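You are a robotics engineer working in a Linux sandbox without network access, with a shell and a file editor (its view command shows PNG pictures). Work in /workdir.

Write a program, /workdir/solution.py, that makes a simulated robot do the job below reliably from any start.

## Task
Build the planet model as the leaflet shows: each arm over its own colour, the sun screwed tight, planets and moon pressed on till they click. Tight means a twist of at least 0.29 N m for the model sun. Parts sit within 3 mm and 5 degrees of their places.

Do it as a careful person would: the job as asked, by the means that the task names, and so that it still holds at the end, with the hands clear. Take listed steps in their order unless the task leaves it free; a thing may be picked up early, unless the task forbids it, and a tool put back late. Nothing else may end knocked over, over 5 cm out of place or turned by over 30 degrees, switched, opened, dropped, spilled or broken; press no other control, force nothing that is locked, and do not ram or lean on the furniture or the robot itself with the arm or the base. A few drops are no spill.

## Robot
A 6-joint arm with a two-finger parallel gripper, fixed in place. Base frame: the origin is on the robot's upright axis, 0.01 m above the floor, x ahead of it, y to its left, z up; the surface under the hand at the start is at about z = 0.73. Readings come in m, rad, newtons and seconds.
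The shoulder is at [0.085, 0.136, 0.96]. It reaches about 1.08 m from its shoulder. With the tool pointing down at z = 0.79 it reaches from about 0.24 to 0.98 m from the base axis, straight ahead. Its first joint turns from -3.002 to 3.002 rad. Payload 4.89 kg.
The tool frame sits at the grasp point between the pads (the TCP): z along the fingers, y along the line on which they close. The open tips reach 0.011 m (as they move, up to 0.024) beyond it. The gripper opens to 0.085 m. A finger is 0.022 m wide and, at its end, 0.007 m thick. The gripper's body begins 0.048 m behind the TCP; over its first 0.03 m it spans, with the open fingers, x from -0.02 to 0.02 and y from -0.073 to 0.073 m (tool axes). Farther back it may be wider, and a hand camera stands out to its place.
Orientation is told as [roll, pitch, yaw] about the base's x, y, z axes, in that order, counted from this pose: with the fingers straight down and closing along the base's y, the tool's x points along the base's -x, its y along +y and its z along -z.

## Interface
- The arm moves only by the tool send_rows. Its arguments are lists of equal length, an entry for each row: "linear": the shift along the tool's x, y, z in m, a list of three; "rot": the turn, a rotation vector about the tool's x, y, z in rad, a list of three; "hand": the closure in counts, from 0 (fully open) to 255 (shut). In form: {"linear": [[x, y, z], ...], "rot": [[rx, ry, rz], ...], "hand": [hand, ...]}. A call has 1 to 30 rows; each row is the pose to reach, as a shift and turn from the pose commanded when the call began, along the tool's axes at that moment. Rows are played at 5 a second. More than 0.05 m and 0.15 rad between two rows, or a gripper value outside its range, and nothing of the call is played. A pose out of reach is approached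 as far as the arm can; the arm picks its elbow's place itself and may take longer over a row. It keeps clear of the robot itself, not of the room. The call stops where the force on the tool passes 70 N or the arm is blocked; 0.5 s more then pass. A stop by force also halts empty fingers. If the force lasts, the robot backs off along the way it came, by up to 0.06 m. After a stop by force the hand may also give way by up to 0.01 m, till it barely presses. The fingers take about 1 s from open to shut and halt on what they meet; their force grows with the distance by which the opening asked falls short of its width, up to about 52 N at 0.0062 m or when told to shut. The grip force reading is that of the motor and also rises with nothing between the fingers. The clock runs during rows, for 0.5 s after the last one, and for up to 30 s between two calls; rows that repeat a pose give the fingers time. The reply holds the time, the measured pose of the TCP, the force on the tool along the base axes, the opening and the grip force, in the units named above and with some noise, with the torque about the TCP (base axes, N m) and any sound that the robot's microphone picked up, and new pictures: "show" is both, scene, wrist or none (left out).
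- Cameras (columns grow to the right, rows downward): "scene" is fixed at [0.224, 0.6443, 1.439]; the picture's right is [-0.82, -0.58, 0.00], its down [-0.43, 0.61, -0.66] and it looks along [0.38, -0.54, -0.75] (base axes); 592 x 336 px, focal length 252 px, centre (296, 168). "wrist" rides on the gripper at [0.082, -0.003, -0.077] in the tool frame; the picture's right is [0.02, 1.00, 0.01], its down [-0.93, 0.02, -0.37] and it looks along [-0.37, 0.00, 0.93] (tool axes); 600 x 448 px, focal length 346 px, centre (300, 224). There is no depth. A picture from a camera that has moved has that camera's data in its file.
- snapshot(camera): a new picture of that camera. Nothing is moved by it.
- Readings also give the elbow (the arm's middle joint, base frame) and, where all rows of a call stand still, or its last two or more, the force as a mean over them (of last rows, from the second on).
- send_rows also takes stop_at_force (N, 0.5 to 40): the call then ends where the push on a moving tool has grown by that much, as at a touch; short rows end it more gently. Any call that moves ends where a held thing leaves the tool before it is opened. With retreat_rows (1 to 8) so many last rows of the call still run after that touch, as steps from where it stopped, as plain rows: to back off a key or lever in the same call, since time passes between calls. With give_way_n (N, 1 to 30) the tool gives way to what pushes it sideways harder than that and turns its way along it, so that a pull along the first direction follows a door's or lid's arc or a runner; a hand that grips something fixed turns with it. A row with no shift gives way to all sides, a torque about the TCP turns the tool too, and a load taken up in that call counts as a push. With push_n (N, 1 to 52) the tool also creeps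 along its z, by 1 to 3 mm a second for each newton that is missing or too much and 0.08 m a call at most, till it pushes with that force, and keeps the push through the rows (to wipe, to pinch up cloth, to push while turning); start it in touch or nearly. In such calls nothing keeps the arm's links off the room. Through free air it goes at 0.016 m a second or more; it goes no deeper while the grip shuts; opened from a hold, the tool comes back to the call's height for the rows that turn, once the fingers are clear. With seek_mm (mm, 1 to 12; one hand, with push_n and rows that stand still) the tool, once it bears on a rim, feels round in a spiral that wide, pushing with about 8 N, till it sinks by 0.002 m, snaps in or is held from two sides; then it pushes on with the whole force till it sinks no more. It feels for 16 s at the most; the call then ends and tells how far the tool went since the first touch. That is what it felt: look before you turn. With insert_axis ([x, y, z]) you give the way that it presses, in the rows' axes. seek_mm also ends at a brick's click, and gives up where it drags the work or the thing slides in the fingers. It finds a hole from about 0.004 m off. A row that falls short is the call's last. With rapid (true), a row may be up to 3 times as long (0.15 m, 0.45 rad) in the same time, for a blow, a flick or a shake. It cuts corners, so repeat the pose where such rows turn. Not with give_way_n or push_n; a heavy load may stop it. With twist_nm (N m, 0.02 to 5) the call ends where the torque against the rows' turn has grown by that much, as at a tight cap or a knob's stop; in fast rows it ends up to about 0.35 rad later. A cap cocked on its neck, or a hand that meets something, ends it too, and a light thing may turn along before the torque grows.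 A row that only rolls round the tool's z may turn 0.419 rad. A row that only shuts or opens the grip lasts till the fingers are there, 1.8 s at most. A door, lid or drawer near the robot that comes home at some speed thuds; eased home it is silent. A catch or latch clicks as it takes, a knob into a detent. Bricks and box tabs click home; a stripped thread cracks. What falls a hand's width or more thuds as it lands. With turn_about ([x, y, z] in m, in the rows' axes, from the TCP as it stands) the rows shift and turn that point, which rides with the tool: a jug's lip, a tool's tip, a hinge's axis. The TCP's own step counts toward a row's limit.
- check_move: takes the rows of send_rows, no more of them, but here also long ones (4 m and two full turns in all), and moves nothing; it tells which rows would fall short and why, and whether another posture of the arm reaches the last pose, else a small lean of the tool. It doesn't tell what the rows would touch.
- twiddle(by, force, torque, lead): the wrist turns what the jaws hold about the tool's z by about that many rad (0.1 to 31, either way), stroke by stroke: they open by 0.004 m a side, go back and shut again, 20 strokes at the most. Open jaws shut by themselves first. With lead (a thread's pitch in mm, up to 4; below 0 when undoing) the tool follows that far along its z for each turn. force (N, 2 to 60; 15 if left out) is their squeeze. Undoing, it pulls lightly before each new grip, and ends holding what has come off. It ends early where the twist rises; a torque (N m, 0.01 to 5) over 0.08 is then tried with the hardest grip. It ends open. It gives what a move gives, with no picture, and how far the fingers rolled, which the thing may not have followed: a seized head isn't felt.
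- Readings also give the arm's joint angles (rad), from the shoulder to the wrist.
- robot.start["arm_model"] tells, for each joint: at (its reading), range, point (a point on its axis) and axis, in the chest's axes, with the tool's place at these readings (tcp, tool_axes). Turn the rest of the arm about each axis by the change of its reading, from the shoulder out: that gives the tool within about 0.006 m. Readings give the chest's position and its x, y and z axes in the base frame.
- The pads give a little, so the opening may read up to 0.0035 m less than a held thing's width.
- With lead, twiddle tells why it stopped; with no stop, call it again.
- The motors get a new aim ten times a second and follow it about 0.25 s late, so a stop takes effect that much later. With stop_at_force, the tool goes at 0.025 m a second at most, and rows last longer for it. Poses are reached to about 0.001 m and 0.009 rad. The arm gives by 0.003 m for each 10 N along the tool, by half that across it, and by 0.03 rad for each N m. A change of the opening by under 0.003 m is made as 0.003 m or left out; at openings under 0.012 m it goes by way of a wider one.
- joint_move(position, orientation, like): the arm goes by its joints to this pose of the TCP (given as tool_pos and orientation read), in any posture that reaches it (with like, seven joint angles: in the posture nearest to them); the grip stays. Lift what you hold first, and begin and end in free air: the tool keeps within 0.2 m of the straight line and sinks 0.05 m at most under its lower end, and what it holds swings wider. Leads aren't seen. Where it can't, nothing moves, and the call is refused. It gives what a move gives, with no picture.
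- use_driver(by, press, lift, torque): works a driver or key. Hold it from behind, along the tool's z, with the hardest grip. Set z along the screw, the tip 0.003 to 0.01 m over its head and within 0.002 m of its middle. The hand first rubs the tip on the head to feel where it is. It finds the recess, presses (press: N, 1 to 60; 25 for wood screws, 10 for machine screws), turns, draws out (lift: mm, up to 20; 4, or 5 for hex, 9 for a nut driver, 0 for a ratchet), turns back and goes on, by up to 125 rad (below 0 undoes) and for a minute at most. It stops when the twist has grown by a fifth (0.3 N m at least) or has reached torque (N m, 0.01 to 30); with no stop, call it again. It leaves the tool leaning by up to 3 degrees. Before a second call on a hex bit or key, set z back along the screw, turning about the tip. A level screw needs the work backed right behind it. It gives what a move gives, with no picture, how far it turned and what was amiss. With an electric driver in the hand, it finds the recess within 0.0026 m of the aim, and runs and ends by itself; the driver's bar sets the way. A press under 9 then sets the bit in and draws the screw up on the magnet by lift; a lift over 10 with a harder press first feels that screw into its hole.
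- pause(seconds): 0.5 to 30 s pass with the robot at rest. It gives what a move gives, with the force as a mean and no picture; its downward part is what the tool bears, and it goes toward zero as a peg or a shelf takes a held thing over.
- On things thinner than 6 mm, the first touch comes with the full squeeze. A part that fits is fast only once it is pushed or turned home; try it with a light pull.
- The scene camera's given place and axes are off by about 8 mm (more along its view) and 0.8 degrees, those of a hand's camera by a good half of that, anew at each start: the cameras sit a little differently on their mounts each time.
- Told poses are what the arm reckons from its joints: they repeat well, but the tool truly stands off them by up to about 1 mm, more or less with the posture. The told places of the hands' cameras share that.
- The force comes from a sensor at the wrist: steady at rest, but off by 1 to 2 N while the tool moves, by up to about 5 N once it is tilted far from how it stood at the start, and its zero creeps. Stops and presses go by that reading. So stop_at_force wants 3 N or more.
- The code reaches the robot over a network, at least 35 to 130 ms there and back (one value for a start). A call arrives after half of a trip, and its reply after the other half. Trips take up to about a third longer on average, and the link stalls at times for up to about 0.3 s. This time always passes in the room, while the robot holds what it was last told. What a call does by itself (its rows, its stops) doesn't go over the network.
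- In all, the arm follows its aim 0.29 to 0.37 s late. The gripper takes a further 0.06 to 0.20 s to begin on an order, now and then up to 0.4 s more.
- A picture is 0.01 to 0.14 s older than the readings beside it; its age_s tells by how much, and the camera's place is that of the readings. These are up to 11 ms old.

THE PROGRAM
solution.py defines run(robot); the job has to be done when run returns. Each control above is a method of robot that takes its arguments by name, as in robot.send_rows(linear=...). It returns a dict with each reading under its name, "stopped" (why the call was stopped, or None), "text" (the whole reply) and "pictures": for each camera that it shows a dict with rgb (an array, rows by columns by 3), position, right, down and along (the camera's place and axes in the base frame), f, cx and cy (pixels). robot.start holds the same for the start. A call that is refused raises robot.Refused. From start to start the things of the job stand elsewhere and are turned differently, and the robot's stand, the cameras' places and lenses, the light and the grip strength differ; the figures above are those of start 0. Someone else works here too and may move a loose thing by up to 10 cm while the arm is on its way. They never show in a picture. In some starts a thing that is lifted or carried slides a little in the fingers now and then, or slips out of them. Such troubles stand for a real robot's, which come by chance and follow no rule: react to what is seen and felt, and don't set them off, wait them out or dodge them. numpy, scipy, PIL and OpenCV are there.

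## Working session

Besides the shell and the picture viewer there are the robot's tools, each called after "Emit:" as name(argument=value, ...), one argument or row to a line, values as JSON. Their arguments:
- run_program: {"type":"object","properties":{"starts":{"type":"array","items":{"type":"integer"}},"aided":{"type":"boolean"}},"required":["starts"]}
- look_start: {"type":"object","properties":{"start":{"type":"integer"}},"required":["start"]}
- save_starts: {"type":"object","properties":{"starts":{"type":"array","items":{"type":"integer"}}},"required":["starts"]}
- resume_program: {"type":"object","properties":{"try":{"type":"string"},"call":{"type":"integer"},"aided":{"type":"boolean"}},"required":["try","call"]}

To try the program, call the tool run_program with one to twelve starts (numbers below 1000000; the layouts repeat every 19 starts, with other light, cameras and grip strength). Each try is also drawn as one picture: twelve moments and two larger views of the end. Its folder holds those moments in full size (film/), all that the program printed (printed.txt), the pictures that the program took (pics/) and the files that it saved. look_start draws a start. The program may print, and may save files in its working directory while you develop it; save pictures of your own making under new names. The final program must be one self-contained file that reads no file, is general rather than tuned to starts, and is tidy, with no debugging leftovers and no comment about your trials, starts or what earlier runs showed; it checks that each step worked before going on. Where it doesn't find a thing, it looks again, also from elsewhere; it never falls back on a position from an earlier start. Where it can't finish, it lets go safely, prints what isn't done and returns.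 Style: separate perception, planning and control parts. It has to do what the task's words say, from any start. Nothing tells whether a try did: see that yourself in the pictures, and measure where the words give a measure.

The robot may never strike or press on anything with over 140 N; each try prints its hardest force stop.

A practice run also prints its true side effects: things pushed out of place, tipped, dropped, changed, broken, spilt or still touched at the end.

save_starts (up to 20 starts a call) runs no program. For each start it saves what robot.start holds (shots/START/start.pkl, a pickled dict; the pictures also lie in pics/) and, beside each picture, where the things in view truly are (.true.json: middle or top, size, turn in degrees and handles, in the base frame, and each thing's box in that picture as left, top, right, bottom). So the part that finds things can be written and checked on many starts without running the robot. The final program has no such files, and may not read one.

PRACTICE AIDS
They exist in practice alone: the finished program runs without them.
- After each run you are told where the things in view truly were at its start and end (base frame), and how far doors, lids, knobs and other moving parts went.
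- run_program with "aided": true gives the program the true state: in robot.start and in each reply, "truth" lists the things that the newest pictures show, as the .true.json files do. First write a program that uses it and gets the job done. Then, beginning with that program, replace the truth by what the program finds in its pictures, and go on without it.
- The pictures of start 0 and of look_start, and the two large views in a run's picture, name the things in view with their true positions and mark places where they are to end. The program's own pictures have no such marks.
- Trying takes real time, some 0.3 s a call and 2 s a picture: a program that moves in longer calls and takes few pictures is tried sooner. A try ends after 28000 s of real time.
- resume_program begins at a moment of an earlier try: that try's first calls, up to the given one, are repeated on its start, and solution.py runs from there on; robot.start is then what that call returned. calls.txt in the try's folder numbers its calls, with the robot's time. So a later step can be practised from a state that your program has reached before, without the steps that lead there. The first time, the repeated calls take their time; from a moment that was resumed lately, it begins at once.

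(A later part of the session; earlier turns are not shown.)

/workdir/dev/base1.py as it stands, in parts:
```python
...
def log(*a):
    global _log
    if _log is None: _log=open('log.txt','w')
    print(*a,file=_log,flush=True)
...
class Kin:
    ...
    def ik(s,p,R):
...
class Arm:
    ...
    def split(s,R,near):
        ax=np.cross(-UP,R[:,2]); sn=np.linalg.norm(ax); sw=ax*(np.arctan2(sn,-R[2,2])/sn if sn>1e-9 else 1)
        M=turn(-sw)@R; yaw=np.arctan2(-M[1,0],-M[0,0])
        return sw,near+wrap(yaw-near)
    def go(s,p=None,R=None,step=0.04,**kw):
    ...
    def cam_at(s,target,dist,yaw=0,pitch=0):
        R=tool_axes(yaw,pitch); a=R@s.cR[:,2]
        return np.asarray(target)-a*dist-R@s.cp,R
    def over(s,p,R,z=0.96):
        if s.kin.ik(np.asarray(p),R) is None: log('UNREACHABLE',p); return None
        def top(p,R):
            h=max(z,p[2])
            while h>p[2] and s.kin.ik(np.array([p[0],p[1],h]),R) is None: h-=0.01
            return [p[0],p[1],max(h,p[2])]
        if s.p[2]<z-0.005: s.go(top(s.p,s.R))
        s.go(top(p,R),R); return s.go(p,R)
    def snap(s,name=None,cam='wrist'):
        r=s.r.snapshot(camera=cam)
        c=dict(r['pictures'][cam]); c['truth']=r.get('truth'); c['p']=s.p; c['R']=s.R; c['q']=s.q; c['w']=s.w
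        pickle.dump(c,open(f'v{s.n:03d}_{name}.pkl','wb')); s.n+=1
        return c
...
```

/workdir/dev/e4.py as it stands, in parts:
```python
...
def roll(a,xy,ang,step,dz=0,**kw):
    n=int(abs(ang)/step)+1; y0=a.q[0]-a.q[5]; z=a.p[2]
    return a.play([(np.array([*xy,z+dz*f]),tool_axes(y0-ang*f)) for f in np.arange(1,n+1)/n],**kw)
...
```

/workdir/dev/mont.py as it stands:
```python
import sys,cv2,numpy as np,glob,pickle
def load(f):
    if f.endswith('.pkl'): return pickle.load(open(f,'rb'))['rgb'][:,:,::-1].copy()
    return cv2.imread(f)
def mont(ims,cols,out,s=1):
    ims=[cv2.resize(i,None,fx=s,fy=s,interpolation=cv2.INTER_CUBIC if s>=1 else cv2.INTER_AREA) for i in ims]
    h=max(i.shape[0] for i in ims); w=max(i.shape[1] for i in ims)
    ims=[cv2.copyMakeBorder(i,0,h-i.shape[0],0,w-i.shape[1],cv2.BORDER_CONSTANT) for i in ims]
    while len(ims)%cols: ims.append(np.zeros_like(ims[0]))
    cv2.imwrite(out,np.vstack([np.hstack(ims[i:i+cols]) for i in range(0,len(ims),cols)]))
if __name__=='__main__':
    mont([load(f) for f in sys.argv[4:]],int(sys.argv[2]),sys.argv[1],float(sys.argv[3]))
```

```bash
cd /workdir; cat runs/015_start38/log.txt | sed 's/the force on the tool changed by as much as was asked; the commanded pose now lies on the row.s line, as far along as the tool got//g' | cut -c1-260; tail -3 runs/015_start38/calls.txt
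```

```text
== jupiter
down 351.0 [0.558, 0.0828, 0.7763] [0.002, 0.002, 0.003] F [0.4, 0.5, 0.1] T [-0.08, 0.05, 0.0] w 0.0475 0.1 None []
grip 352.9 [0.558, 0.0828, 0.7765] [0.002, 0.002, 0.003] F [0.2, 0.6, 0.5] T [-0.11, 0.05, -0.01] w 0.0344 79.8 None ['mean force: [0.19, 0.48, 0.4]']
press3 362.6 [0.7626, 0.1738, 0.8633] [0.0, 0.004, 2.283] F [0.4, 0.7, 0.6] T [0.04, 0.07, 0.0] w 0.0344 79.5 stopped in row 8:  ["stopped in row 8: "]
h [-0.0002 -0.      0.0081]
press4 364.1 [0.7626, 0.174, 0.863] [-0.001, 0.004, 2.283] F [1.1, 1.2, 0.1] T [-0.03, 0.09, -0.01] w 0.0344 79.1 stopped in row 5:  ["stopped in row 5: "]
h [-0.0002  0.0002  0.0078]
press4 365.5 [0.7621, 0.1736, 0.8621] [0.003, 0.0, 2.283] F [0.9, 1.4, -1.4] T [0.04, 0.03, -0.01] w 0.0344 79.9 stopped in row 4:  ["stopped in row 4: "]
h [-0.0007 -0.0002  0.0069]
press4 367.8 [0.7623, 0.1736, 0.8592] [0.003, 0.0, 2.283] F [0.4, 0.3, 1.0] T [0.02, 0.08, 0.01] w 0.0344 79.9 stopped in row 8:  ["stopped in row 8: "]
h [-0.0005 -0.0002  0.004 ]
press4 369.4 [0.7623, 0.1739, 0.858] [0.003, 0.0, 2.283] F [0.1, 0.3, 0.0] T [0.05, -0.02, 0.0] w 0.0344 79.9 stopped in row 5:  ['heard: snap', "stopped in row 5: "]
h [-0.0005  0.0001  0.0028]
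press6 371.1 [0.7623, 0.1738, 0.858] [0.001, 0.0, 2.292] F [0.0, 0.2, 0.3] T [0.09, -0.02, 0.0] w 0.0344 79.3 stopped in row 6:  ["stopped in row 6: "]
h [-0.0005 -0.      0.0028]
press6 372.7 [0.7623, 0.1738, 0.858] [0.001, 0.0, 2.292] F [0.0, 0.1, 0.1] T [0.12, 0.01, 0.01] w 0.0344 80.0 stopped in row 5:  ["stopped in row 5: "]
h [-0.0005 -0.      0.0028]
press6 374.3 [0.7623, 0.1738, 0.858] [0.001, 0.0, 2.292] F [0.1, 0.2, 0.3] T [0.09, 0.01, -0.01] w 0.0344 79.5 stopped in row 5:  ["stopped in row 5: "]
h [-0.0005 -0.      0.0028]
{'name': 'planet stand', 'centre': [0.684, 0.265, 0.814], 'size': [0.179, 0.179, 0.15], 'yaw': -139.0, 'tilt': 0, 'foot_top_z': [0.739, 0.889]}
{'name': 'planet jupiter', 'centre': [0.763, 0.173, 0.84], 'size': [0.035, 0.035, 0.038], 'yaw': 55.0, 'tilt': 2, 'foot_top_z': [0.82, 0.859]}
open 375.9 [0.7627, 0.1728, 0.8581] [0.001, 0.0, 2.292] F [-0.2, 0.1, -0.4] T [0.0, -0.02, 0.0] w 0.0448 0.1 None ['mean force: [-0.06, 0.09, -0.3]']
{'name': 'planet stand', 'centre': [0.684, 0.265, 0.814], 'size': [0.179, 0.179, 0.15], 'yaw': -139.0, 'tilt': 0, 'foot_top_z': [0.739, 0.889]}
{'name': 'planet jupiter', 'centre': [0.763, 0.173, 0.84], 'size': [0.035, 0.035, 0.038], 'yaw': 55.0, 'tilt': 0, 'foot_top_z': [0.821, 0.859]}
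== uranus
down 385.8 [0.8284, -0.1315, 0.7714] [0.002, 0.0, 1.571] F [-0.1, 0.2, -0.1] T [-0.05, 0.0, 0.02] w 0.0367 0.1 None []
grip 387.8 [0.8284, -0.1315, 0.7715] [0.004, 0.0, 1.571] F [0.0, 0.5, 0.2] T [-0.08, 0.02, 0.01] w 0.0252 80.1 None ['mean force: [0.0, 0.27, 0.03]']
press3 395.6 [0.6723, 0.1, 0.8366] [0.003, -0.004, 1.501] F [0.0, 0.0, 0.4] T [-0.06, 0.03, 0.0] w 0.0252 79.4 stopped in row 7:  ["stopped in row 7: "]
h [0.0004 0.0006 0.0092]
press4 397.1 [0.6723, 0.1001, 0.8366] [0.002, -0.004, 1.501] F [0.3, 0.4, 0.4] T [-0.06, 0.02, 0.0] w 0.0252 79.9 stopped in row 4:  ["stopped in row 4: "]
h [0.0004 0.0007 0.0092]
press4 398.4 [0.6723, 0.1001, 0.8366] [0.002, -0.004, 1.501] F [0.1, 0.3, -0.3] T [-0.06, 0.01, -0.01] w 0.0252 79.7 stopped in row 4:  ["stopped in row 4: "]
h [0.0004 0.0007 0.0092]
press4 399.9 [0.6722, 0.1001, 0.8366] [0.002, -0.004, 1.501] F [0.1, 0.2, 0.0] T [-0.05, -0.01, -0.01] w 0.0252 80.1 stopped in row 4:  ["stopped in row 4: "]
h [0.0003 0.0007 0.0092]
press4 401.2 [0.6724, 0.0999, 0.8366] [0.002, -0.004, 1.501] F [0.4, 0.1, 0.3] T [-0.06, 0.04, 0.0] w 0.0252 79.2 stopped in row 4:  ["stopped in row 4: "]
h [0.0005 0.0005 0.0092]
press6 402.8 [0.6722, 0.0999, 0.8366] [0.002, -0.004, 1.501] F [0.3, 0.4, 0.2] T [-0.09, 0.03, -0.01] w 0.0252 79.6 stopped in row 5:  ["stopped in row 5: "]
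h [0.0003 0.0005 0.0092]
press6 405.9 [0.6714, 0.0993, 0.8299] [0.0, 0.003, 1.501] F [0.8, 0.1, 0.4] T [0.0, 0.15, 0.01] w 0.0252 79.9 stopped in row 13:  ['heard: snap', "stopped in row 13: "]
h [-0.0005 -0.0001  0.0025]
press6 407.5 [0.6715, 0.0993, 0.8299] [0.0, 0.003, 1.501] F [0.7, 0.1, 0.6] T [0.05, 0.17, 0.02] w 0.0252 79.2 stopped in row 5:  ["stopped in row 5: "]
h [-0.0004 -0.0001  0.0025]
{'name': 'planet stand', 'centre': [0.684, 0.264, 0.814], 'size': [0.179, 0.179, 0.15], 'yaw': -139.0, 'tilt': 0, 'foot_top_z': [0.739, 0.889]}
{'name': 'planet uranus', 'centre': [0.672, 0.099, 0.811], 'size': [0.025, 0.025, 0.027], 'yaw': 89.0, 'tilt': 1, 'foot_top_z': [0.797, 0.825]}
open 409.1 [0.6719, 0.0986, 0.8302] [0.0, 0.003, 1.501] F [0.2, 0.3, 0.0] T [-0.04, 0.03, 0.01] w 0.0353 0.1 None ['mean force: [0.34, 0.29, 0.15]']
{'name': 'planet stand', 'centre': [0.684, 0.264, 0.814], 'size': [0.179, 0.179, 0.15], 'yaw': -139.0, 'tilt': 0, 'foot_top_z': [0.739, 0.889]}
{'name': 'planet uranus', 'centre': [0.672, 0.099, 0.811], 'size': [0.025, 0.025, 0.027], 'yaw': 89.0, 'tilt': 0, 'foot_top_z': [0.798, 0.825]}
== neptune
down 417.8 [0.8379, -0.0392, 0.78] [-0.003, -0.007, -0.003] F [0.2, -0.1, -0.4] T [0.01, 0.01, 0.0] w 0.0353 0.0 None []
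grip 419.7 [0.838, -0.0391, 0.78] [-0.007, 0.0, -0.003] F [0.4, 0.1, -0.4] T [-0.02, 0.06, -0.01] w 0.0239 79.5 None ['mean force: [0.38, 0.15, -0.37]']
press3 431.7 [0.8685, 0.2518, 0.8202] [0.0, 0.0, 3.077] F [0.1, 0.7, 0.7] T [-0.08, -0.01, 0.01] w 0.0239 80.0 stopped in row 13:  ["stopped in row 13: "]
h [-0.0001 -0.0003  0.005 ]
press4 433.2 [0.8683, 0.2518, 0.819] [-0.002, 0.0, 3.077] F [-0.7, 0.5, -1.3] T [0.01, -0.03, 0.01] w 0.0239 79.3 stopped in row 5:  ['heard: snap', "stopped in row 5: "]
h [-0.0003 -0.0003  0.0038]
press4 435.0 [0.8683, 0.2518, 0.819] [-0.002, 0.002, 3.077] F [0.1, 0.6, 0.1] T [-0.02, 0.02, 0.02] w 0.0239 80.2 stopped in row 6:  ["stopped in row 6: "]
h [-0.0003 -0.0003  0.0038]
press4 436.5 [0.8683, 0.2518, 0.8189] [-0.002, 0.0, 3.077] F [0.2, 0.6, 0.4] T [-0.04, 0.0, 0.02] w 0.0239 79.8 stopped in row 5:  ["stopped in row 5: "]
h [-0.0003 -0.0003  0.0037]
press4 437.8 [0.8683, 0.2518, 0.819] [-0.003, 0.0, 3.077] F [-0.6, 1.0, -0.1] T [0.02, -0.06, 0.01] w 0.0239 79.8 stopped in row 4:  ["stopped in row 4: "]
h [-0.0003 -0.0003  0.0038]
press6 439.6 [0.8684, 0.2518, 0.8189] [-0.002, -0.004, 3.068] F [-1.2, 0.0, -0.1] T [0.12, -0.09, 0.03] w 0.0239 79.4 stopped in row 6:  ["stopped in row 6: "]
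h [-0.0002 -0.0003  0.0037]
press6 441.4 [0.8683, 0.2518, 0.8189] [0.0, 0.0, 3.068] F [0.1, 0.2, 0.4] T [0.17, 0.05, 0.01] w 0.0239 79.6 stopped in row 6:  ["stopped in row 6: "]
h [-0.0003 -0.0003  0.0037]
press6 443.2 [0.8683, 0.2518, 0.8189] [0.0, 0.001, 3.068] F [0.2, 0.2, 0.5] T [0.16, 0.05, 0.02] w 0.0239 79.8 stopped in row 6:  ["stopped in row 6: "]
h [-0.0003 -0.0003  0.0037]
{'name': 'planet stand', 'centre': [0.684, 0.264, 0.814], 'size': [0.179, 0.179, 0.15], 'yaw': -139.0, 'tilt': 0, 'foot_top_z': [0.739, 0.889]}
{'name': 'planet neptune', 'centre': [0.868, 0.252, 0.799], 'size': [0.024, 0.024, 0.026], 'yaw': 86.0, 'tilt': 1, 'foot_top_z': [0.786, 0.812]}
open 444.6 [0.8683, 0.2519, 0.819] [0.0, 0.001, 3.068] F [0.6, 0.2, -0.7] T [-0.05, 0.08, 0.0] w 0.0344 0.0 None ['mean force: [0.54, 0.16, -0.28]']
{'name': 'planet stand', 'centre': [0.684, 0.264, 0.814], 'size': [0.179, 0.179, 0.15], 'yaw': -139.0, 'tilt': 0, 'foot_top_z': [0.739, 0.889]}
{'name': 'planet neptune', 'centre': [0.868, 0.252, 0.799], 'size': [0.024, 0.024, 0.026], 'yaw': 86.0, 'tilt': 0, 'foot_top_z': [0.786, 0.812]}
== mars
down 453.7 [0.665, -0.1355, 0.7677] [-0.005, -0.004, 1.571] F [0.5, 0.3, -0.5] T [-0.07, 0.1, 0.0] w 0.0292 0.1 None []
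grip 455.5 [0.665, -0.1355, 0.768] [-0.005, -0.004, 1.571] F [0.7, 0.3, -0.2] T [-0.05, 0.1, 0.01] w 0.0176 79.9 None ['mean force: [0.73, 0.27, -0.22]']
press3 469.1 [0.7582, 0.33, 0.8626] [-0.007, 0.0, -2.428] F [0.1, 0.3, 1.0] T [-0.07, -0.02, 0.01] w 0.0176 79.7 stopped in row 15:  ["stopped in row 15: "]
h [-0.0005 -0.0003  0.003 ]
press4 470.7 [0.7581, 0.3297, 0.8614] [-0.005, 0.0, -2.428] F [0.9, 0.3, -1.9] T [-0.08, 0.02, 0.02] w 0.0176 79.6 stopped in row 5:  ['heard: snap', "stopped in row 5: "]
h [-0.0006 -0.0006  0.0018]
press4 472.4 [0.7581, 0.3297, 0.8614] [-0.005, 0.0, -2.428] F [0.7, -0.3, 0.7] T [-0.07, 0.01, 0.02] w 0.0176 79.5 stopped in row 5:  ["stopped in row 5: "]
h [-0.0006 -0.0006  0.0018]
press4 473.8 [0.7581, 0.3297, 0.8614] [-0.005, 0.0, -2.426] F [0.6, 0.0, 0.9] T [-0.05, 0.0, 0.02] w 0.0176 80.0 stopped in row 4:  ["stopped in row 4: "]
h [-0.0006 -0.0006  0.0018]
press4 475.4 [0.758, 0.3299, 0.8614] [0.002, -0.002, -2.426] F [0.6, 0.4, 0.7] T [0.04, 0.05, 0.02] w 0.0176 79.5 stopped in row 5:  ["stopped in row 5: "]
h [-0.0007 -0.0004  0.0018]
press6 477.0 [0.758, 0.3299, 0.8614] [0.002, -0.002, -2.426] F [0.5, 0.1, 0.5] T [0.03, 0.08, 0.01] w 0.0176 79.4 stopped in row 5:  ["stopped in row 5: "]
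h [-0.0007 -0.0004  0.0018]
press6 478.6 [0.758, 0.3299, 0.8614] [0.002, -0.002, -2.426] F [0.1, -0.1, 0.7] T [0.03, 0.05, 0.02] w 0.0176 79.6 stopped in row 5:  ["stopped in row 5: "]
h [-0.0007 -0.0004  0.0018]
press6 480.2 [0.758, 0.3299, 0.8614] [0.002, -0.002, -2.426] F [0.2, 0.0, 0.5] T [0.0, 0.07, 0.02] w 0.0176 79.7 stopped in row 5:  ["stopped in row 5: "]
h [-0.0007 -0.0004  0.0018]
{'name': 'planet stand', 'centre': [0.684, 0.265, 0.814], 'size': [0.179, 0.179, 0.15], 'yaw': -139.0, 'tilt': 0, 'foot_top_z': [0.739, 0.889]}
{'name': 'planet mars', 'centre': [0.758, 0.33, 0.842], 'size': [0.018, 0.018, 0.019], 'yaw': 118.0, 'tilt': 0, 'foot_top_z': [0.832, 0.852]}
open 481.8 [0.7588, 0.3305, 0.8615] [0.002, -0.002, -2.426] F [0.2, 0.1, -0.4] T [-0.04, 0.02, 0.01] w 0.0281 0.0 None ['mean force: [-0.02, -0.04, -0.11]']
{'name': 'planet stand', 'centre': [0.684, 0.265, 0.814], 'size': [0.179, 0.179, 0.15], 'yaw': -139.0, 'tilt': 0, 'foot_top_z': [0.739, 0.889]}
{'name': 'planet mars', 'centre': [0.758, 0.33, 0.842], 'size': [0.018, 0.018, 0.019], 'yaw': 118.0, 'tilt': 0, 'foot_top_z': [0.833, 0.852]}
263 481.8 s send_rows
264 482.7 s send_rows
265 482.8 s snapshot
```

```bash
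cd /workdir
mkdir -p src && python3 dev/mont.py tmp/scenes.png 4 0.8 $(for i in $(seq 1 16); do echo shots/$i/pics/000_scene.png; done); python3 -c "
import pickle
d=pickle.load(open('shots/3/start.pkl','rb'))
print(d.keys()); print({k:(v if k!='rgb' else v.shape) for k,v in d['pictures']['wrist'].items()})"
```

```text
dict_keys(['stopped', 'text', 'time', 'tool_pos', 'orientation', 'wrist_force', 'ft_torque', 'grip_width', 'finger_force', 'joint angles', 'elbow', 'chest position', 'chest axes', 'pictures', 'arm_model'])
{'position': array([ 0.4186, -0.2503,  1.0805]), 'right': array([ 0.0064,  0.9984, -0.0569]), 'down': array([0.8859, 0.0207, 0.4635]), 'along': array([ 0.4639, -0.0534, -0.8843]), 'f': 299.1, 'cx': 300.0, 'cy': 224.0, 'age_s': 0.036, 'rgb': (448, 600, 3)}
```

View /workdir/tmp/scenes.png

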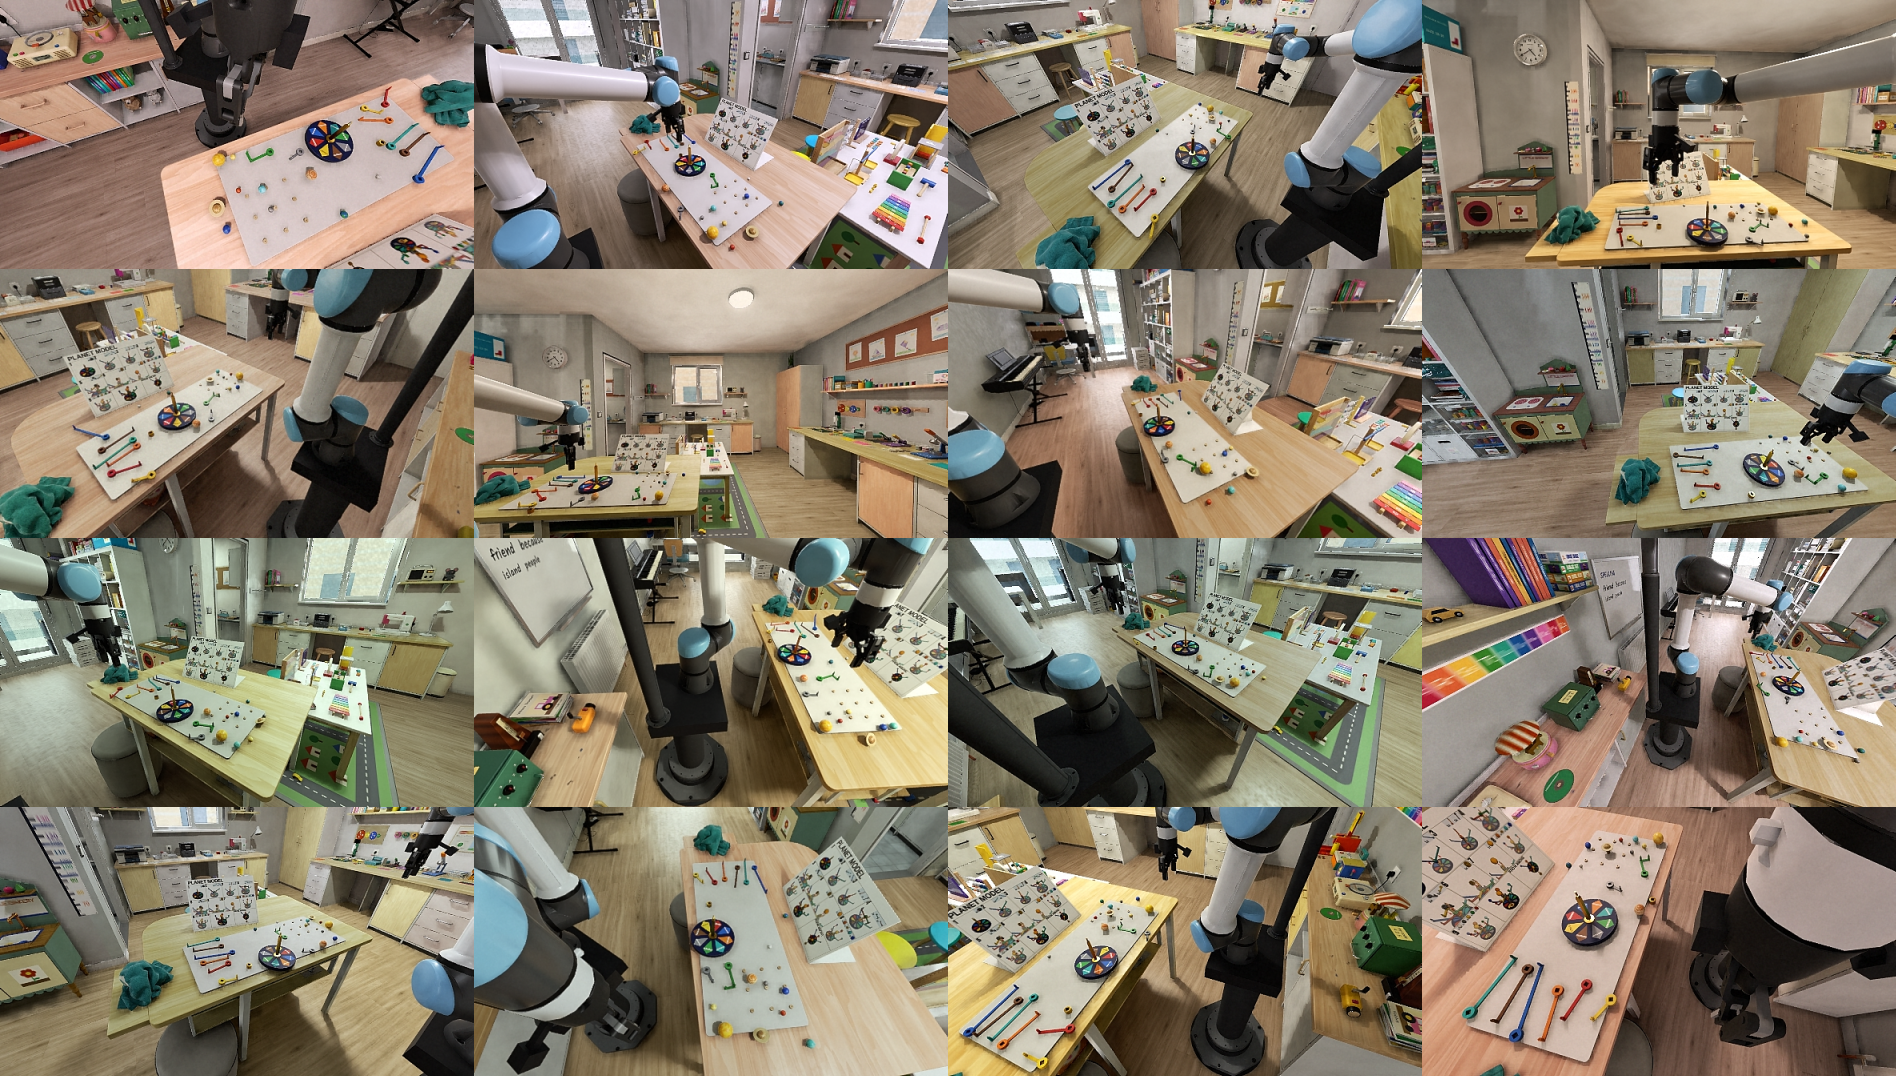

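```bash
cd /workdir && cat > src/p1_head.py <<'EOF'
"""Builds the planet model: arms and sleeve on the post, sun screwed tight, planets and moon pressed on."""
from collections import namedtuple
from itertools import combinations, product

import cv2
import numpy as np
from scipy.optimize import linear_sum_assignment
from scipy.spatial.transform import Rotation

# ======================================================================================================================
# Geometry helpers
# ======================================================================================================================

MM = 0.001
UP = np.array([0.0, 0.0, 1.0])


def norm(v):
    return np.linalg.norm(v, axis=-1)


def unit(v):
    v = np.asarray(v, float)
    return v / np.maximum(norm(v), 1e-12)[..., None]


def wrap(angle):
    return (angle + np.pi) % (2 * np.pi) - np.pi


def heading(angle):
    return np.stack([np.cos(angle), np.sin(angle), np.zeros_like(angle, float)], -1)


def bearing(v):
    return np.arctan2(v[..., 1], v[..., 0])


def turn(vector):
    return cv2.Rodrigues(np.asarray(vector, float))[0]


def turn_vector(matrix):
    return Rotation.from_matrix(matrix).as_rotvec()


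def swing(a, b):
    """The shortest turn vector that takes direction a to direction b."""
    axis = np.cross(a, b)
    return unit(axis) * np.arctan2(norm(axis), a @ b)


class Pose:
    """A frame: origin p, axes R and the scale of what is drawn in it."""

    def __init__(self, p, R=np.eye(3), scale=1.0):
        self.p, self.R, self.scale = np.array(p, float), R, scale

    def __call__(self, points):
        return self.p + self.scale * np.asarray(points) @ self.R.T

    def __matmul__(self, other):
        return Pose(self(other.p), self.R @ other.R, self.scale * other.scale)

    def local(self, points):
        return (points - self.p) @ self.R / self.scale

    def inverse(self):
        return Pose(self.local(np.zeros(3)), self.R.T, 1 / self.scale)

    def shifted(self, by):
        return Pose(self.p + by, self.R, self.scale)

    def turned(self, by, about=None):
        about = self.p if about is None else about
        return Pose(about + turn(by) @ (self.p - about), turn(by) @ self.R, self.scale)

    def nudged(self, x):
        """Changed by seven numbers: shift, turn and growth."""
        return Pose(self.p + x[:3], turn(x[3:6]) @ self.R, self.scale * (1 + x[6]))

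    @property
    def yaw(self):
        return bearing(self.R[:, 0])

    @property
    def tilt(self):
        return np.arccos(np.clip(self.R[2, 2], -1, 1))


def line(a, b, count):
    """Points and tangents along a straight edge, its ends left out."""
    a, b = np.array(a, float), np.array(b, float)
    return np.hstack([a + np.outer(np.linspace(0.12, 0.88, count), b - a), np.tile(unit(b - a), (count, 1))])


def circle(centre, radius, count):
    """Points and tangents round a level circle."""
    angles = np.arange(count) * 2 * np.pi / count
    return np.hstack([np.asarray(centre) + radius * heading(angles), heading(angles + np.pi / 2)])


def polygon(corners, count):
    return np.vstack([line(a, b, count) for a, b in zip(corners, np.roll(corners, -1, 0))])


def level_grid(centre, half, cell, yaw=0.0):
    """A level grid of points; its columns run along the heading yaw."""
    u, v = np.meshgrid(*[np.arange(-int(h / cell), int(h / cell) + 1) * cell for h in np.broadcast_to(half, 2)])
    return centre + u[..., None] * heading(yaw) + v[..., None] * heading(yaw + np.pi / 2)


EOF
cat > dev/t_stand.py <<'EOF'
exec(open('/workdir/src/p1_head.py').read())
import pickle,json,time
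STAND_RADIUS,STAND_TOP=89.5*MM,19*MM
KITE=np.array([[19.9,0,19],[66.6,-19.45,19],[84.3,0,19],[66.6,19.45,19]])*MM
class View:
    def __init__(self, picture, mount):
        self.image = cv2.GaussianBlur(picture["rgb"].astype("f4") / 255, (0, 0), 0.6)
        self.f, self.middle = picture["f"], np.array([picture["cx"], picture["cy"]]) - 0.5
        u, _, vt = np.linalg.svd(np.array([picture["right"], picture["down"], picture["along"]]).T)
        self.told = Pose(picture["position"], u @ vt)
        self.camera = self.told @ mount
    def project(self, points):
        d = self.camera.local(points)
        return self.middle + self.f * d[..., :2] / np.maximum(d[..., 2:], 0.01)
    def sample(self, pixels):
        rows = pixels.reshape(len(pixels), -1, 2).astype("f4")
        return cv2.remap(self.image, rows, None, cv2.INTER_LINEAR, borderValue=(np.nan,) * 3).reshape(pixels.shape[:-1] + (3,))
    def colours(self,points): return self.sample(self.project(points))
def spot_stand(view, centre, half, cell):
    grid = level_grid(centre, half, cell)
    light = view.colours(grid).max(-1)
    seen = np.isfinite(light)
    light = np.where(seen, light, 0.4).astype('f4')
    n = int((STAND_RADIUS + 0.015) / cell)
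    best = (0, None)
    for yaw in np.arange(9) * np.pi / 36:
        m=(2*n+1)*4
        model = np.full((m, m), 0.7, "f4")
        cv2.circle(model, (m//2, m//2), int(4*STAND_RADIUS / cell), 0.15, -1)
        for k in range(8):
            corners = (KITE @ turn(UP * (yaw + k * np.pi / 4)).T)[:, :2]
            cv2.fillConvexPoly(model, np.round(m/2 + 4*corners / cell).astype("i4"), 0.6)
        model=cv2.resize(model,(2*n+1,)*2,interpolation=cv2.INTER_AREA)
        match = cv2.matchTemplate(light, model, cv2.TM_CCOEFF_NORMED)*seen[n:-n,n:-n]
        _, score, _, (col, row) = cv2.minMaxLoc(match)
        if score > best[0]: best = (score, Pose(grid[row + n, col + n] - UP * STAND_TOP, turn(UP * yaw)))
    return best
if __name__=='__main__':
  for i in range(39):
    d=pickle.load(open(f'shots/{i}/start.pkl','rb'))
    T=[t for c in ('scene','wrist') for t in json.load(open(f'shots/{i}/pics/000_{c}.true.json'))['things'] if 'stand' in t['name']][0]
    out=[]
    t0=time.time()
    for c in ('scene','wrist'):
        s,p=spot_stand(View(d['pictures'][c],Pose([0,0,0])),np.array([.55,0,.765]),(.6,1.0),.004)
        out.append('%.2f %3.0f %3.0f'%(s,1000*norm(p.p[:2]-T['centre'][:2]),(np.degrees(p.yaw)-T['yaw']+22.5)%45-22.5))
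    print(i,out,round(time.time()-t0,2))
EOF
python3 dev/t_stand.py
```

```text
0 ['0.64   8   0', '0.78   8   0'] 0.11
1 ['0.77  14  -2', '0.55   9   3'] 0.08
2 ['0.73  29  -2', '0.77   7  -2'] 0.08
3 ['0.58   6   1', '0.45 544  -4'] 0.08
4 ['0.50  13  -2', '0.39   5  -2'] 0.08
5 ['0.63   7   1', '0.49  19   1'] 0.07
6 ['0.52  43   0', '0.48  12   0'] 0.08
7 ['0.67  17  -1', '0.48  10   4'] 0.08
8 ['0.57  18   2', '0.70   8   2'] 0.08
9 ['0.62  24   3', '0.67   8  -2'] 0.08
10 ['0.64  27  -1', '0.37 699 -21'] 0.08
11 ['0.66  71   2', '0.40 515  22'] 0.08
12 ['0.69  29  -1', '0.40 354 -16'] 0.08
13 ['0.50 577   0', '0.37 340 -20'] 0.08
14 ['0.65  11  -1', '0.60  10  -1'] 0.08
15 ['0.58  28   0', '0.36  96 -20'] 0.08
16 ['0.61  12   2', '0.44  25 -18'] 0.08
17 ['0.62  20  -3', '0.42 368   2'] 0.08
18 ['0.65   9   0', '0.61   5   0'] 0.08
19 ['0.69  25   0', '0.44 385   0'] 0.08
20 ['0.70  24   3', '0.43 552 -12'] 0.08
21 ['0.62  15 -22', '0.54  18   8'] 0.08
22 ['0.60  16   1', '0.35 415  -9'] 0.08
23 ['0.65   8  -2', '0.43   7  -2'] 0.08
24 ['0.56  76   1', '0.73   2   1'] 0.08
25 ['0.74  10   0', '0.36 470 -15'] 0.08
26 ['0.68   7  -1', '0.44   3  -1'] 0.08
27 ['0.67  14   2', '0.41 448  -3'] 0.08
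28 ['0.69   9  -2', '0.51   5   3'] 0.08
29 ['0.57  30  -1', '0.35 365 -11'] 0.08
30 ['0.65  16   2', '0.58  12   2'] 0.08
31 ['0.57  27  19', '0.40 343  -1'] 0.08
32 ['0.56  40   0', '0.51   9   0'] 0.08
33 ['0.77   7  -1', '0.61   7  -1'] 0.08
34 ['0.71   8   0', '0.42 315  20'] 0.08
35 ['0.52  21   1', '0.44 1090 -19'] 0.08
36 ['0.62  17   2', '0.35 687  -3'] 0.08
37 ['0.66  11   0', '0.71  11   0'] 0.08
38 ['0.63  52   0', '0.77   2   0'] 0.08
```

```bash
cd /workdir && ls runs/009_start0 runs/013_start38 runs/011_start0 | head -80; python3 dev/mont.py tmp/m.png 3 1 $(ls runs/009_start0/*fing*.pkl | head -3) $(ls runs/015_start38/*.pkl | sed -n '1p;4p;10p')
```

```text
runs/009_start0:
calls.txt
film
film.png
log.txt
pics
printed.txt
solution.py
v000_stand.pkl
v001_stand.pkl
v002_stand.pkl
v003_stand.pkl
v004_stand.pkl
v005_stand.pkl
v006_stand.pkl
v007_stand.pkl
v008_stand.pkl
v009_stand.pkl
v010_stand.pkl
v011_green.pkl
v012_green.pkl
v013_green.pkl
v014_green.pkl
v015_fing.pkl
v016_fing.pkl
v017_fing.pkl
v018_fing.pkl
v019_fing.pkl
v020_fing.pkl
v021_fing.pkl
v022_fing.pkl
v023_fing.pkl
v024_sc.pkl
v025_sc.pkl
v026_sc.pkl
v027_sc.pkl
v028_sc.pkl

runs/011_start0:
calls.txt
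film
film.png
log.txt
pics
printed.txt
solution.py
v000_neptuneabove.pkl
v001_uranusabove.pkl
v002_saturnabove.pkl
v003_jupiterabove.pkl
v004_marsabove.pkl
v005_earthabove.pkl
v006_venusabove.pkl
v007_mercuryabove.pkl
v008_sleeveabove.pkl
v009_done.pkl
v010_sc.pkl

runs/013_start38:
calls.txt
film
film.png
log.txt
pics
printed.txt
solution.py
v000_sun.pkl
v001_sun.pkl
v002_sun.pkl
v003_sun.pkl
v004_sun.pkl
v005_done.pkl
v006_jupiter.pkl
v007_jupiter.pkl
v008_mars.pkl
v009_mars.pkl
v010_uranus.pkl
v011_uranus.pkl
v012_neptune.pkl
v013_neptune.pkl
```

View /workdir/tmp/m.png

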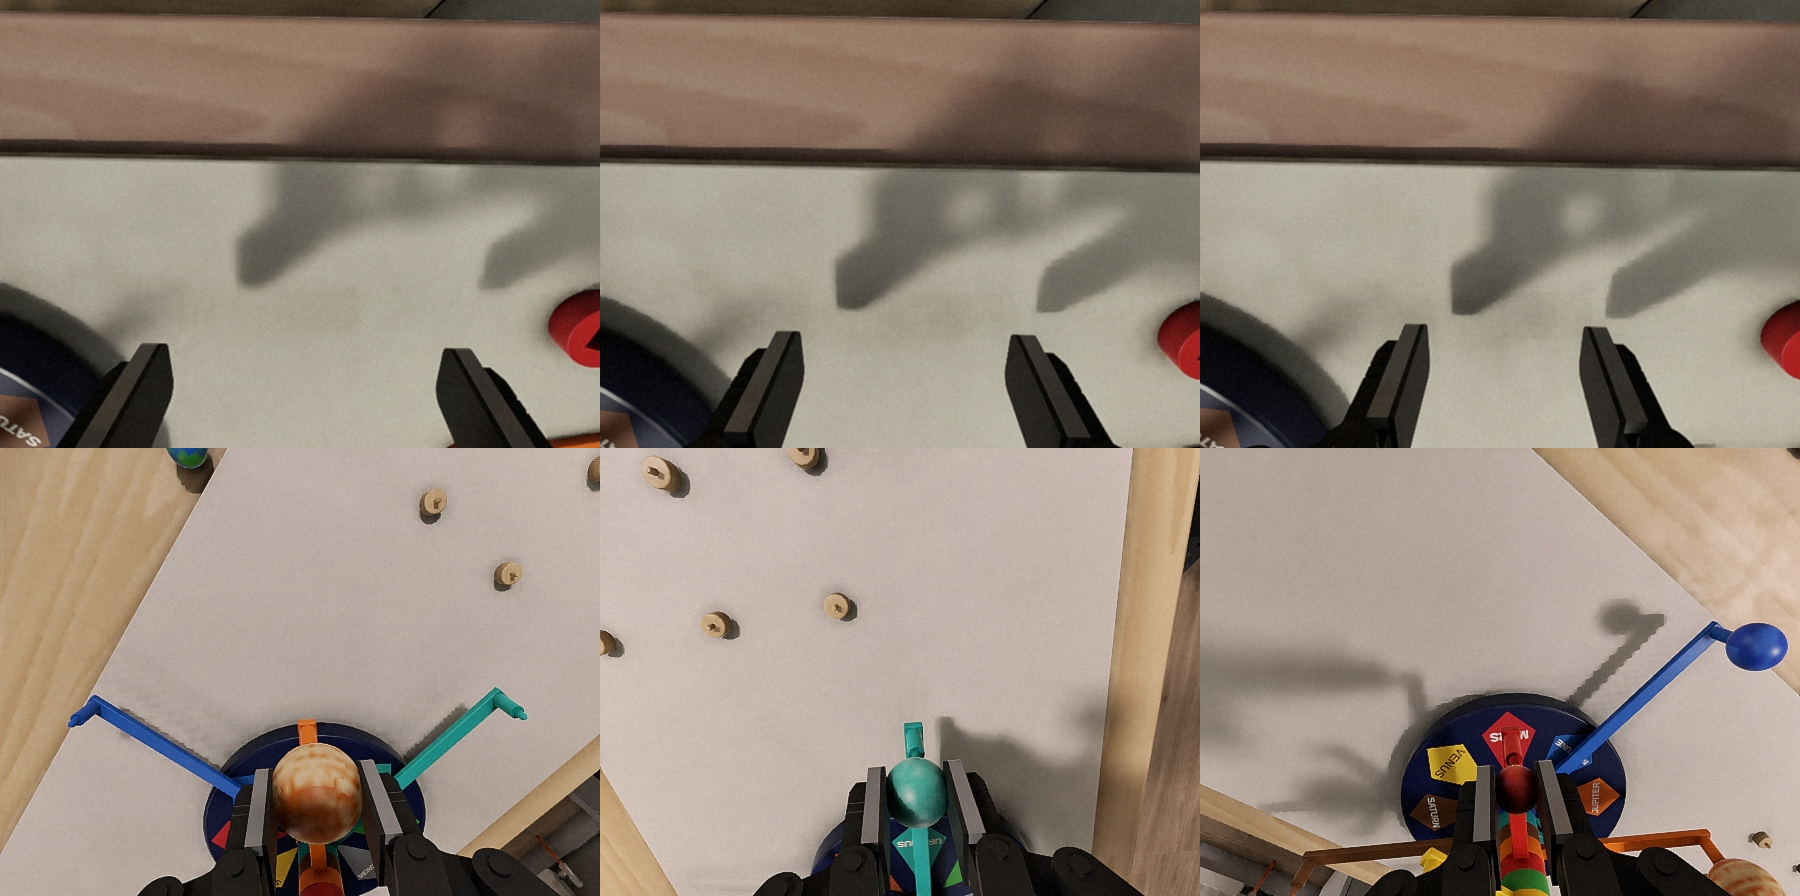

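```bash
cd /workdir && cat > src/p2_kit.py <<'EOF'
# ======================================================================================================================
# The kit: nominal shapes, which are scaled to what the camera measures
# ======================================================================================================================

STAND_RADIUS, STAND_TOP = 89.5 * MM, 19 * MM
KITE = np.array([[19.9, 0, 19], [66.6, -19.45, 19], [84.3, 0, 19], [66.6, 19.45, 19]]) * MM
SECTORS = [turn(UP * k * np.pi / 4) for k in range(8)]
KITE_EDGES = np.vstack([polygon(KITE @ sector.T, 6) for sector in SECTORS])
BOARD_HALF, BOARD_THICKNESS = np.array([429, 170.5]) * MM, 8.7 * MM


EOF
cat > src/p3_view.py <<'EOF'
# ======================================================================================================================
# Perception
# ======================================================================================================================

class View:
    """A picture and where it was taken from. The mount corrects the camera's told pose."""

    def __init__(self, picture, mount=Pose([0, 0, 0]), hidden=()):
        self.image = cv2.GaussianBlur(picture["rgb"].astype("f4") / 255, (0, 0), 0.6)
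        self.f, self.middle = picture["f"], np.array([picture["cx"], picture["cy"]]) - 0.5
        u, _, vt = np.linalg.svd(np.array([picture["right"], picture["down"], picture["along"]]).T)
        self.told = Pose(picture["position"], u @ vt)
        self.camera = self.told @ mount
        for corners in hidden:
            cv2.fillConvexPoly(self.image, cv2.convexHull(self.project(corners).round().astype("i4")), (np.nan,) * 3)

    def project(self, points):
        d = self.camera.local(points)
        return self.middle + self.f * d[..., :2] / np.maximum(d[..., 2:], 0.01)

    def sample(self, pixels):
        """Colours at these pixels; NaN where the picture shows nothing."""
        rows = pixels.reshape(len(pixels), -1, 2).astype("f4")
        found = cv2.remap(self.image, rows, None, cv2.INTER_LINEAR, borderValue=(np.nan,) * 3)
        return found.reshape(pixels.shape[:-1] + (3,))

    def colours(self, points):
        return self.sample(self.project(points))

    def edges(self, outline, pose, reach):
        """For each point of an outline, the strongest edge within reach pixels: its pixel, normal and strength."""
        pixels = self.project(pose(outline[:, :3]))
        normals = unit(self.project(pose(outline[:, :3] + 1e-4 * outline[:, 3:])) - pixels)[:, ::-1] * [1, -1]
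        steps = np.arange(-reach - 1, reach + 1.01, 0.5)
        profile = self.sample(pixels[:, None] + steps[:, None] * normals[:, None])
        slope = norm(profile[:, 2:] - profile[:, :-2])
        peaks = np.where((slope[:, 1:-1] >= slope[:, 2:]) & (slope[:, 1:-1] > slope[:, :-2]), slope[:, 1:-1], 0)
        best = peaks.argmax(1)
        a, b, c = (np.nan_to_num(slope[np.arange(len(best)), best + k]) for k in range(3))
        offset = steps[best + 2] + 0.25 * np.clip((a - c) / np.minimum(a - 2 * b + c, -1e-6), -1, 1)
        return pixels + offset[:, None] * normals, normals, peaks.max(1)


def slack(xy=0.0, z=0.0, tilt=0.0, yaw=0.0, size=0.0):
    """How far a fit may be expected to change a pose, in the order of Pose.nudged."""
    return np.array([xy, xy, z, tilt, tilt, yaw, size])


def robust_step(misfit, x, spread, tolerance):
    """One Gauss-Newton step that ignores misfits well beyond the tolerance and keeps x within about its spread."""
    free = np.flatnonzero(spread)
    start = misfit(x)
    slopes = np.stack([(misfit(x + 1e-6 * e) - start) / 1e-6 for e in np.eye(len(x))[free]], 1)
    step = np.zeros(len(free))
    for width in tolerance * np.array([2, 1.5, 1, 1]):
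        weighted = slopes.T / (1 + ((start + slopes @ step) / width) ** 2) ** 2
        step = -np.linalg.solve(weighted @ slopes + np.diag(spread[free] ** -2.0),
                                weighted @ start + x[free] / spread[free] ** 2)
    return x + step @ np.eye(len(x))[free]


def match_edges(view, outline, pose, reach):
    """Pairs an outline with the picture's edges; returns a function that gives their distances for any pose."""
    pixels, normals, strength = view.edges(outline, pose, reach)
    clear = strength > 0.025
    points, pixels, normals = outline[clear, :3], pixels[clear], normals[clear]
    return lambda other: ((view.project(other(points)) - pixels) * normals).sum(1)


def fit(outline, pose, views, spread, reaches=(4, 2.5, 1.5)):
    """Moves the pose until outline(eye) lies on the pictures' edges. Returns it and the share of edges that agree."""
    x = np.zeros(7)
    for reach in reaches:
        now = pose.nudged(x)
        outlines = [outline(now.local(view.camera.p)) for view in views]
        matches = [match_edges(view, edges, now, reach) for view, edges in zip(views, outlines)]

        def misfit(y):
            trial = pose.nudged(y)
            return np.concatenate([match(trial) for match in matches])

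        x = robust_step(misfit, x, spread, reach / 2)
    return pose.nudged(x), np.exp(-(misfit(x) / 0.8) ** 2).sum() / sum(map(len, outlines))


def spot_stand(view, centre, half, cell):
    """Searches a level area for the dark disc with its eight fields. Returns a score and a rough pose."""
    grid = level_grid(centre + UP * STAND_TOP, half, cell)
    light = view.colours(grid).max(-1)
    n = int((STAND_RADIUS + 0.015) / cell)
    middle, best = 4 * n + 2, (0.0, None)
    for yaw in np.arange(9) * np.pi / 36:
        model = np.full((2 * middle, 2 * middle), 0.7, "f4")
        cv2.circle(model, (middle, middle), int(4 * STAND_RADIUS / cell), 0.15, -1)
        for sector in SECTORS:
            corners = (KITE @ (turn(UP * yaw) @ sector).T)[:, :2]
            cv2.fillConvexPoly(model, np.round(middle + 4 * corners / cell).astype("i4"), 0.6)
        model = cv2.resize(model, (2 * n + 1, 2 * n + 1), interpolation=cv2.INTER_AREA)
        match = cv2.matchTemplate(np.nan_to_num(light, nan=0.4), model, cv2.TM_CCOEFF_NORMED)
        _, score, _, (column, row) = cv2.minMaxLoc(match * np.isfinite(light[n:-n, n:-n]))
        if score > best[0]:
            best = score, Pose(grid[row + n, column + n] - UP * STAND_TOP, turn(UP * yaw))
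    return best


def calibrate(views, stand, mount):
    """Fits the stand's pose and the wrist camera's mount together, from several views of the coloured fields."""
    spread = np.concatenate([slack(0.02, 0.02, 0, 0.1, 0.04), slack(0.005, 0.007, 0.01, 0.01)])
    x = np.concatenate([np.zeros(7), mount.p, turn_vector(mount.R), [0]])

    def apply(y):
        for view in views:
            view.camera = view.told @ Pose(y[7:10], turn(y[10:13]))
        return stand.nudged(y[:7])

    for reach in (7, 5, 3, 2, 1.5):
        now = apply(x)
        matches = [match_edges(view, KITE_EDGES, now, reach) for view in views]

        def misfit(y):
            trial = apply(y)
            return np.concatenate([match(trial) for match in matches])

        x = robust_step(misfit, x, spread, reach / 2)
    agreement = np.exp(-(misfit(x) / 0.8) ** 2).sum() / len(KITE_EDGES) / len(views)
    return apply(x), Pose(x[7:10], turn(x[10:13])), agreement


def find_board(views, stand):
    """The pose of the white board's top, from views that show the stand on it."""
    cell = 0.005
    grid = level_grid(stand.p, 0.7, cell)
    votes = np.zeros(grid.shape[:2], "f4")
    for view in views:
        around = view.colours(stand(circle([0, 0, 0], STAND_RADIUS + 0.035, 90)[:, :3]))
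        if np.isfinite(around).mean() > 0.5:
            ratio = np.log((view.colours(grid) + 0.01) / (np.nanmedian(around, 0) + 0.01))
            tint = norm(ratio - ratio.mean(-1, keepdims=True))
            votes += np.nan_to_num(np.clip((0.11 - tint) / 0.05, -1, 1))
    votes, n, best = np.clip(votes, -1, 1), len(grid) // 2, (-np.inf, None)
    inner = tuple(int(2 * round(h * stand.scale / cell) + 1) for h in BOARD_HALF)
    for degrees in range(180):
        turned = cv2.warpAffine(votes, cv2.getRotationMatrix2D((n, n), degrees, 1), votes.shape)
        score = (2 * cv2.boxFilter(turned, -1, inner, normalize=False)
                 - cv2.boxFilter(turned, -1, (inner[0] + 12, inner[1] + 12), normalize=False))
        _, top, _, (column, row) = cv2.minMaxLoc(score[n - 30:n + 31, n - 60:n + 61])
        if top > best[0]:
            axes = turn(UP * np.radians(degrees))
            best = top, Pose(stand.p + axes @ [column - 60, row - 30, 0] * cell, axes, stand.scale)
    return best[1]


EOF
cat > src/p5_plan.py <<'EOF'
# ======================================================================================================================
# Planning
# ======================================================================================================================

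TOOL_DOWN = np.diag([-1.0, 1.0, -1.0])


def tool_axes(yaw, pitch=0.0):
    """The tool's axes with the camera looking along the heading yaw; a negative pitch points the fingers that way."""
    return turn(UP * yaw) @ turn([0, pitch, 0]) @ TOOL_DOWN


def tip_reach(opening):
    """How far the finger tips stand beyond the TCP."""
    return np.interp(opening / MM, [0, 18, 25, 35, 52, 68, 85], [23.2, 23.6, 23.3, 22.3, 19.7, 16.4, 10.2]) * MM


def hand_boxes(opening):
    """The hand as boxes (lowest and highest corner) in the tool frame; the first six are the fingers."""
    w, t = opening / 2 / MM, tip_reach(opening) / MM
    finger = [[(-11, w, t - 18), (11, w + 8, t)], [(-14, w, t - 38), (14, w + 17, t - 18)],
              [(-20, w - 2, -78), (20, max(w + 31, 62), t - 38)]]
    mirrored = [[(a[0], -b[1], a[2]), (b[0], -a[1], b[2])] for a, b in finger]
    body = [[(-20, -40, -78), (20, 40, -48)], [(-45, -45, -300), (45, 45, -78)], [(-58, -17, -118), (-35, 17, -64)],
            [(62, -24, -110), (102, 24, -66)], [(35, -20, -130), (80, 20, -90)]]
    return np.array(finger + mirrored + body) * MM


def box_corners(boxes):
    picks = np.array(list(product((0, 1), repeat=3)))
    return boxes[:, picks, np.arange(3)]


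EOF
cat > dev/c1.py <<'EOF'
def shoot(a,name,mount):
    c=a.snap(name)
    return View(c,mount,Pose(a.p,a.R)(box_corners(hand_boxes(a.w)[:6])))
def aim(a,t,d,yaw,look):
    R=tool_axes(yaw); R=turn(swing(R@a.cR[:,2],look))@R
    return t-look*d-R@a.cp,R
def run(robot):
    a=Arm(robot); mount=Pose([0,0,0]); a.hand=0
    V0=[View(c) for c in robot.start['pictures'].values()]
    s,st=max([spot_stand(v,np.array([.55,0,.745]),(.6,1.0),.004) for v in V0],key=lambda x:x[0])
    az=bearing(st.p)
    a.over(*a.cam_at(st.p,.42,az,.35),1.05)
    V=[shoot(a,'cal',mount)]
    s,st=spot_stand(V[0],st.p,.25,.002); log(s,st.p)
    st,mount,ag=calibrate(V,st,mount); log(st.p,st.scale,ag)
    for d,y,p in [(.30,0,-.35),(.27,-1.5,-.3),(.27,-2.6,.3),(.27,1.5,-.3),(.27,2.6,.3)]:
        if a.over(*a.cam_at(st.p+UP*.02,d+.03*(p>0),az+y,p),.9) is None: continue
        V.append(shoot(a,'cal',mount)); st,mount,ag=calibrate(V,st,mount); log(st.p,st.scale,ag,mount.p,turn_vector(mount.R))
    b=find_board(V+V0[:1],st); log(b.p,b.yaw)
    if b.R[:,1]@b.p<0: b=b.turned(UP*np.pi)
    T={}
    def note(c):
        for t in c['truth']: T[(t['name'],t['size'][0])]=t
    for u,v in [(-.36,-.08),(-.36,.1),(0,.1),(0,-.08),(.36,-.08),(.36,.1)]:
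        t=b([u,v,0])
        for lean in (0,.2,.4,.6):
            p,R=aim(a,t,.36,bearing(t),heading(bearing(t))*np.sin(lean)-UP*np.cos(lean))
            if a.kin.ik(p,R) is not None: a.go(p,R); note(a.snap('survey')); break
    t=b([0,.38,.13]); a.go(*aim(a,t,.33,b.yaw+np.pi/2,unit(b.R[:,1]-UP*.8))); note(a.snap('leaflet'))
    a.hand=0
    things=[t for t in T.values() if t['size'][0]<.22 and 'stand' not in t['name']]
    log([t['name'] for t in T.values()])
    for t in sorted(things,key=lambda t:bearing(np.array(t['centre']))):
        c=np.array(t['centre']); az=bearing(c)
        if t['tilt']<2 and np.random.rand()<.6: continue
        for side in (-1,1):
            for dev in (1.57,1.2,.9,.6):
                d=.2 if norm((c-st.p)[:2])>.25 else .3
                p,R=aim(a,c,d,az,unit(heading(az+side*dev)*.85-UP))
                if a.kin.ik(p,R) is not None: a.over(p,R,.98 if side<0 else .9); a.snap('close_'+t['name'].split()[-1]); break
EOF
cat dev/base1.py src/p1_head.py src/p2_kit.py src/p3_view.py src/p5_plan.py dev/c1.py > solution.py
```

```text
(no output)
```

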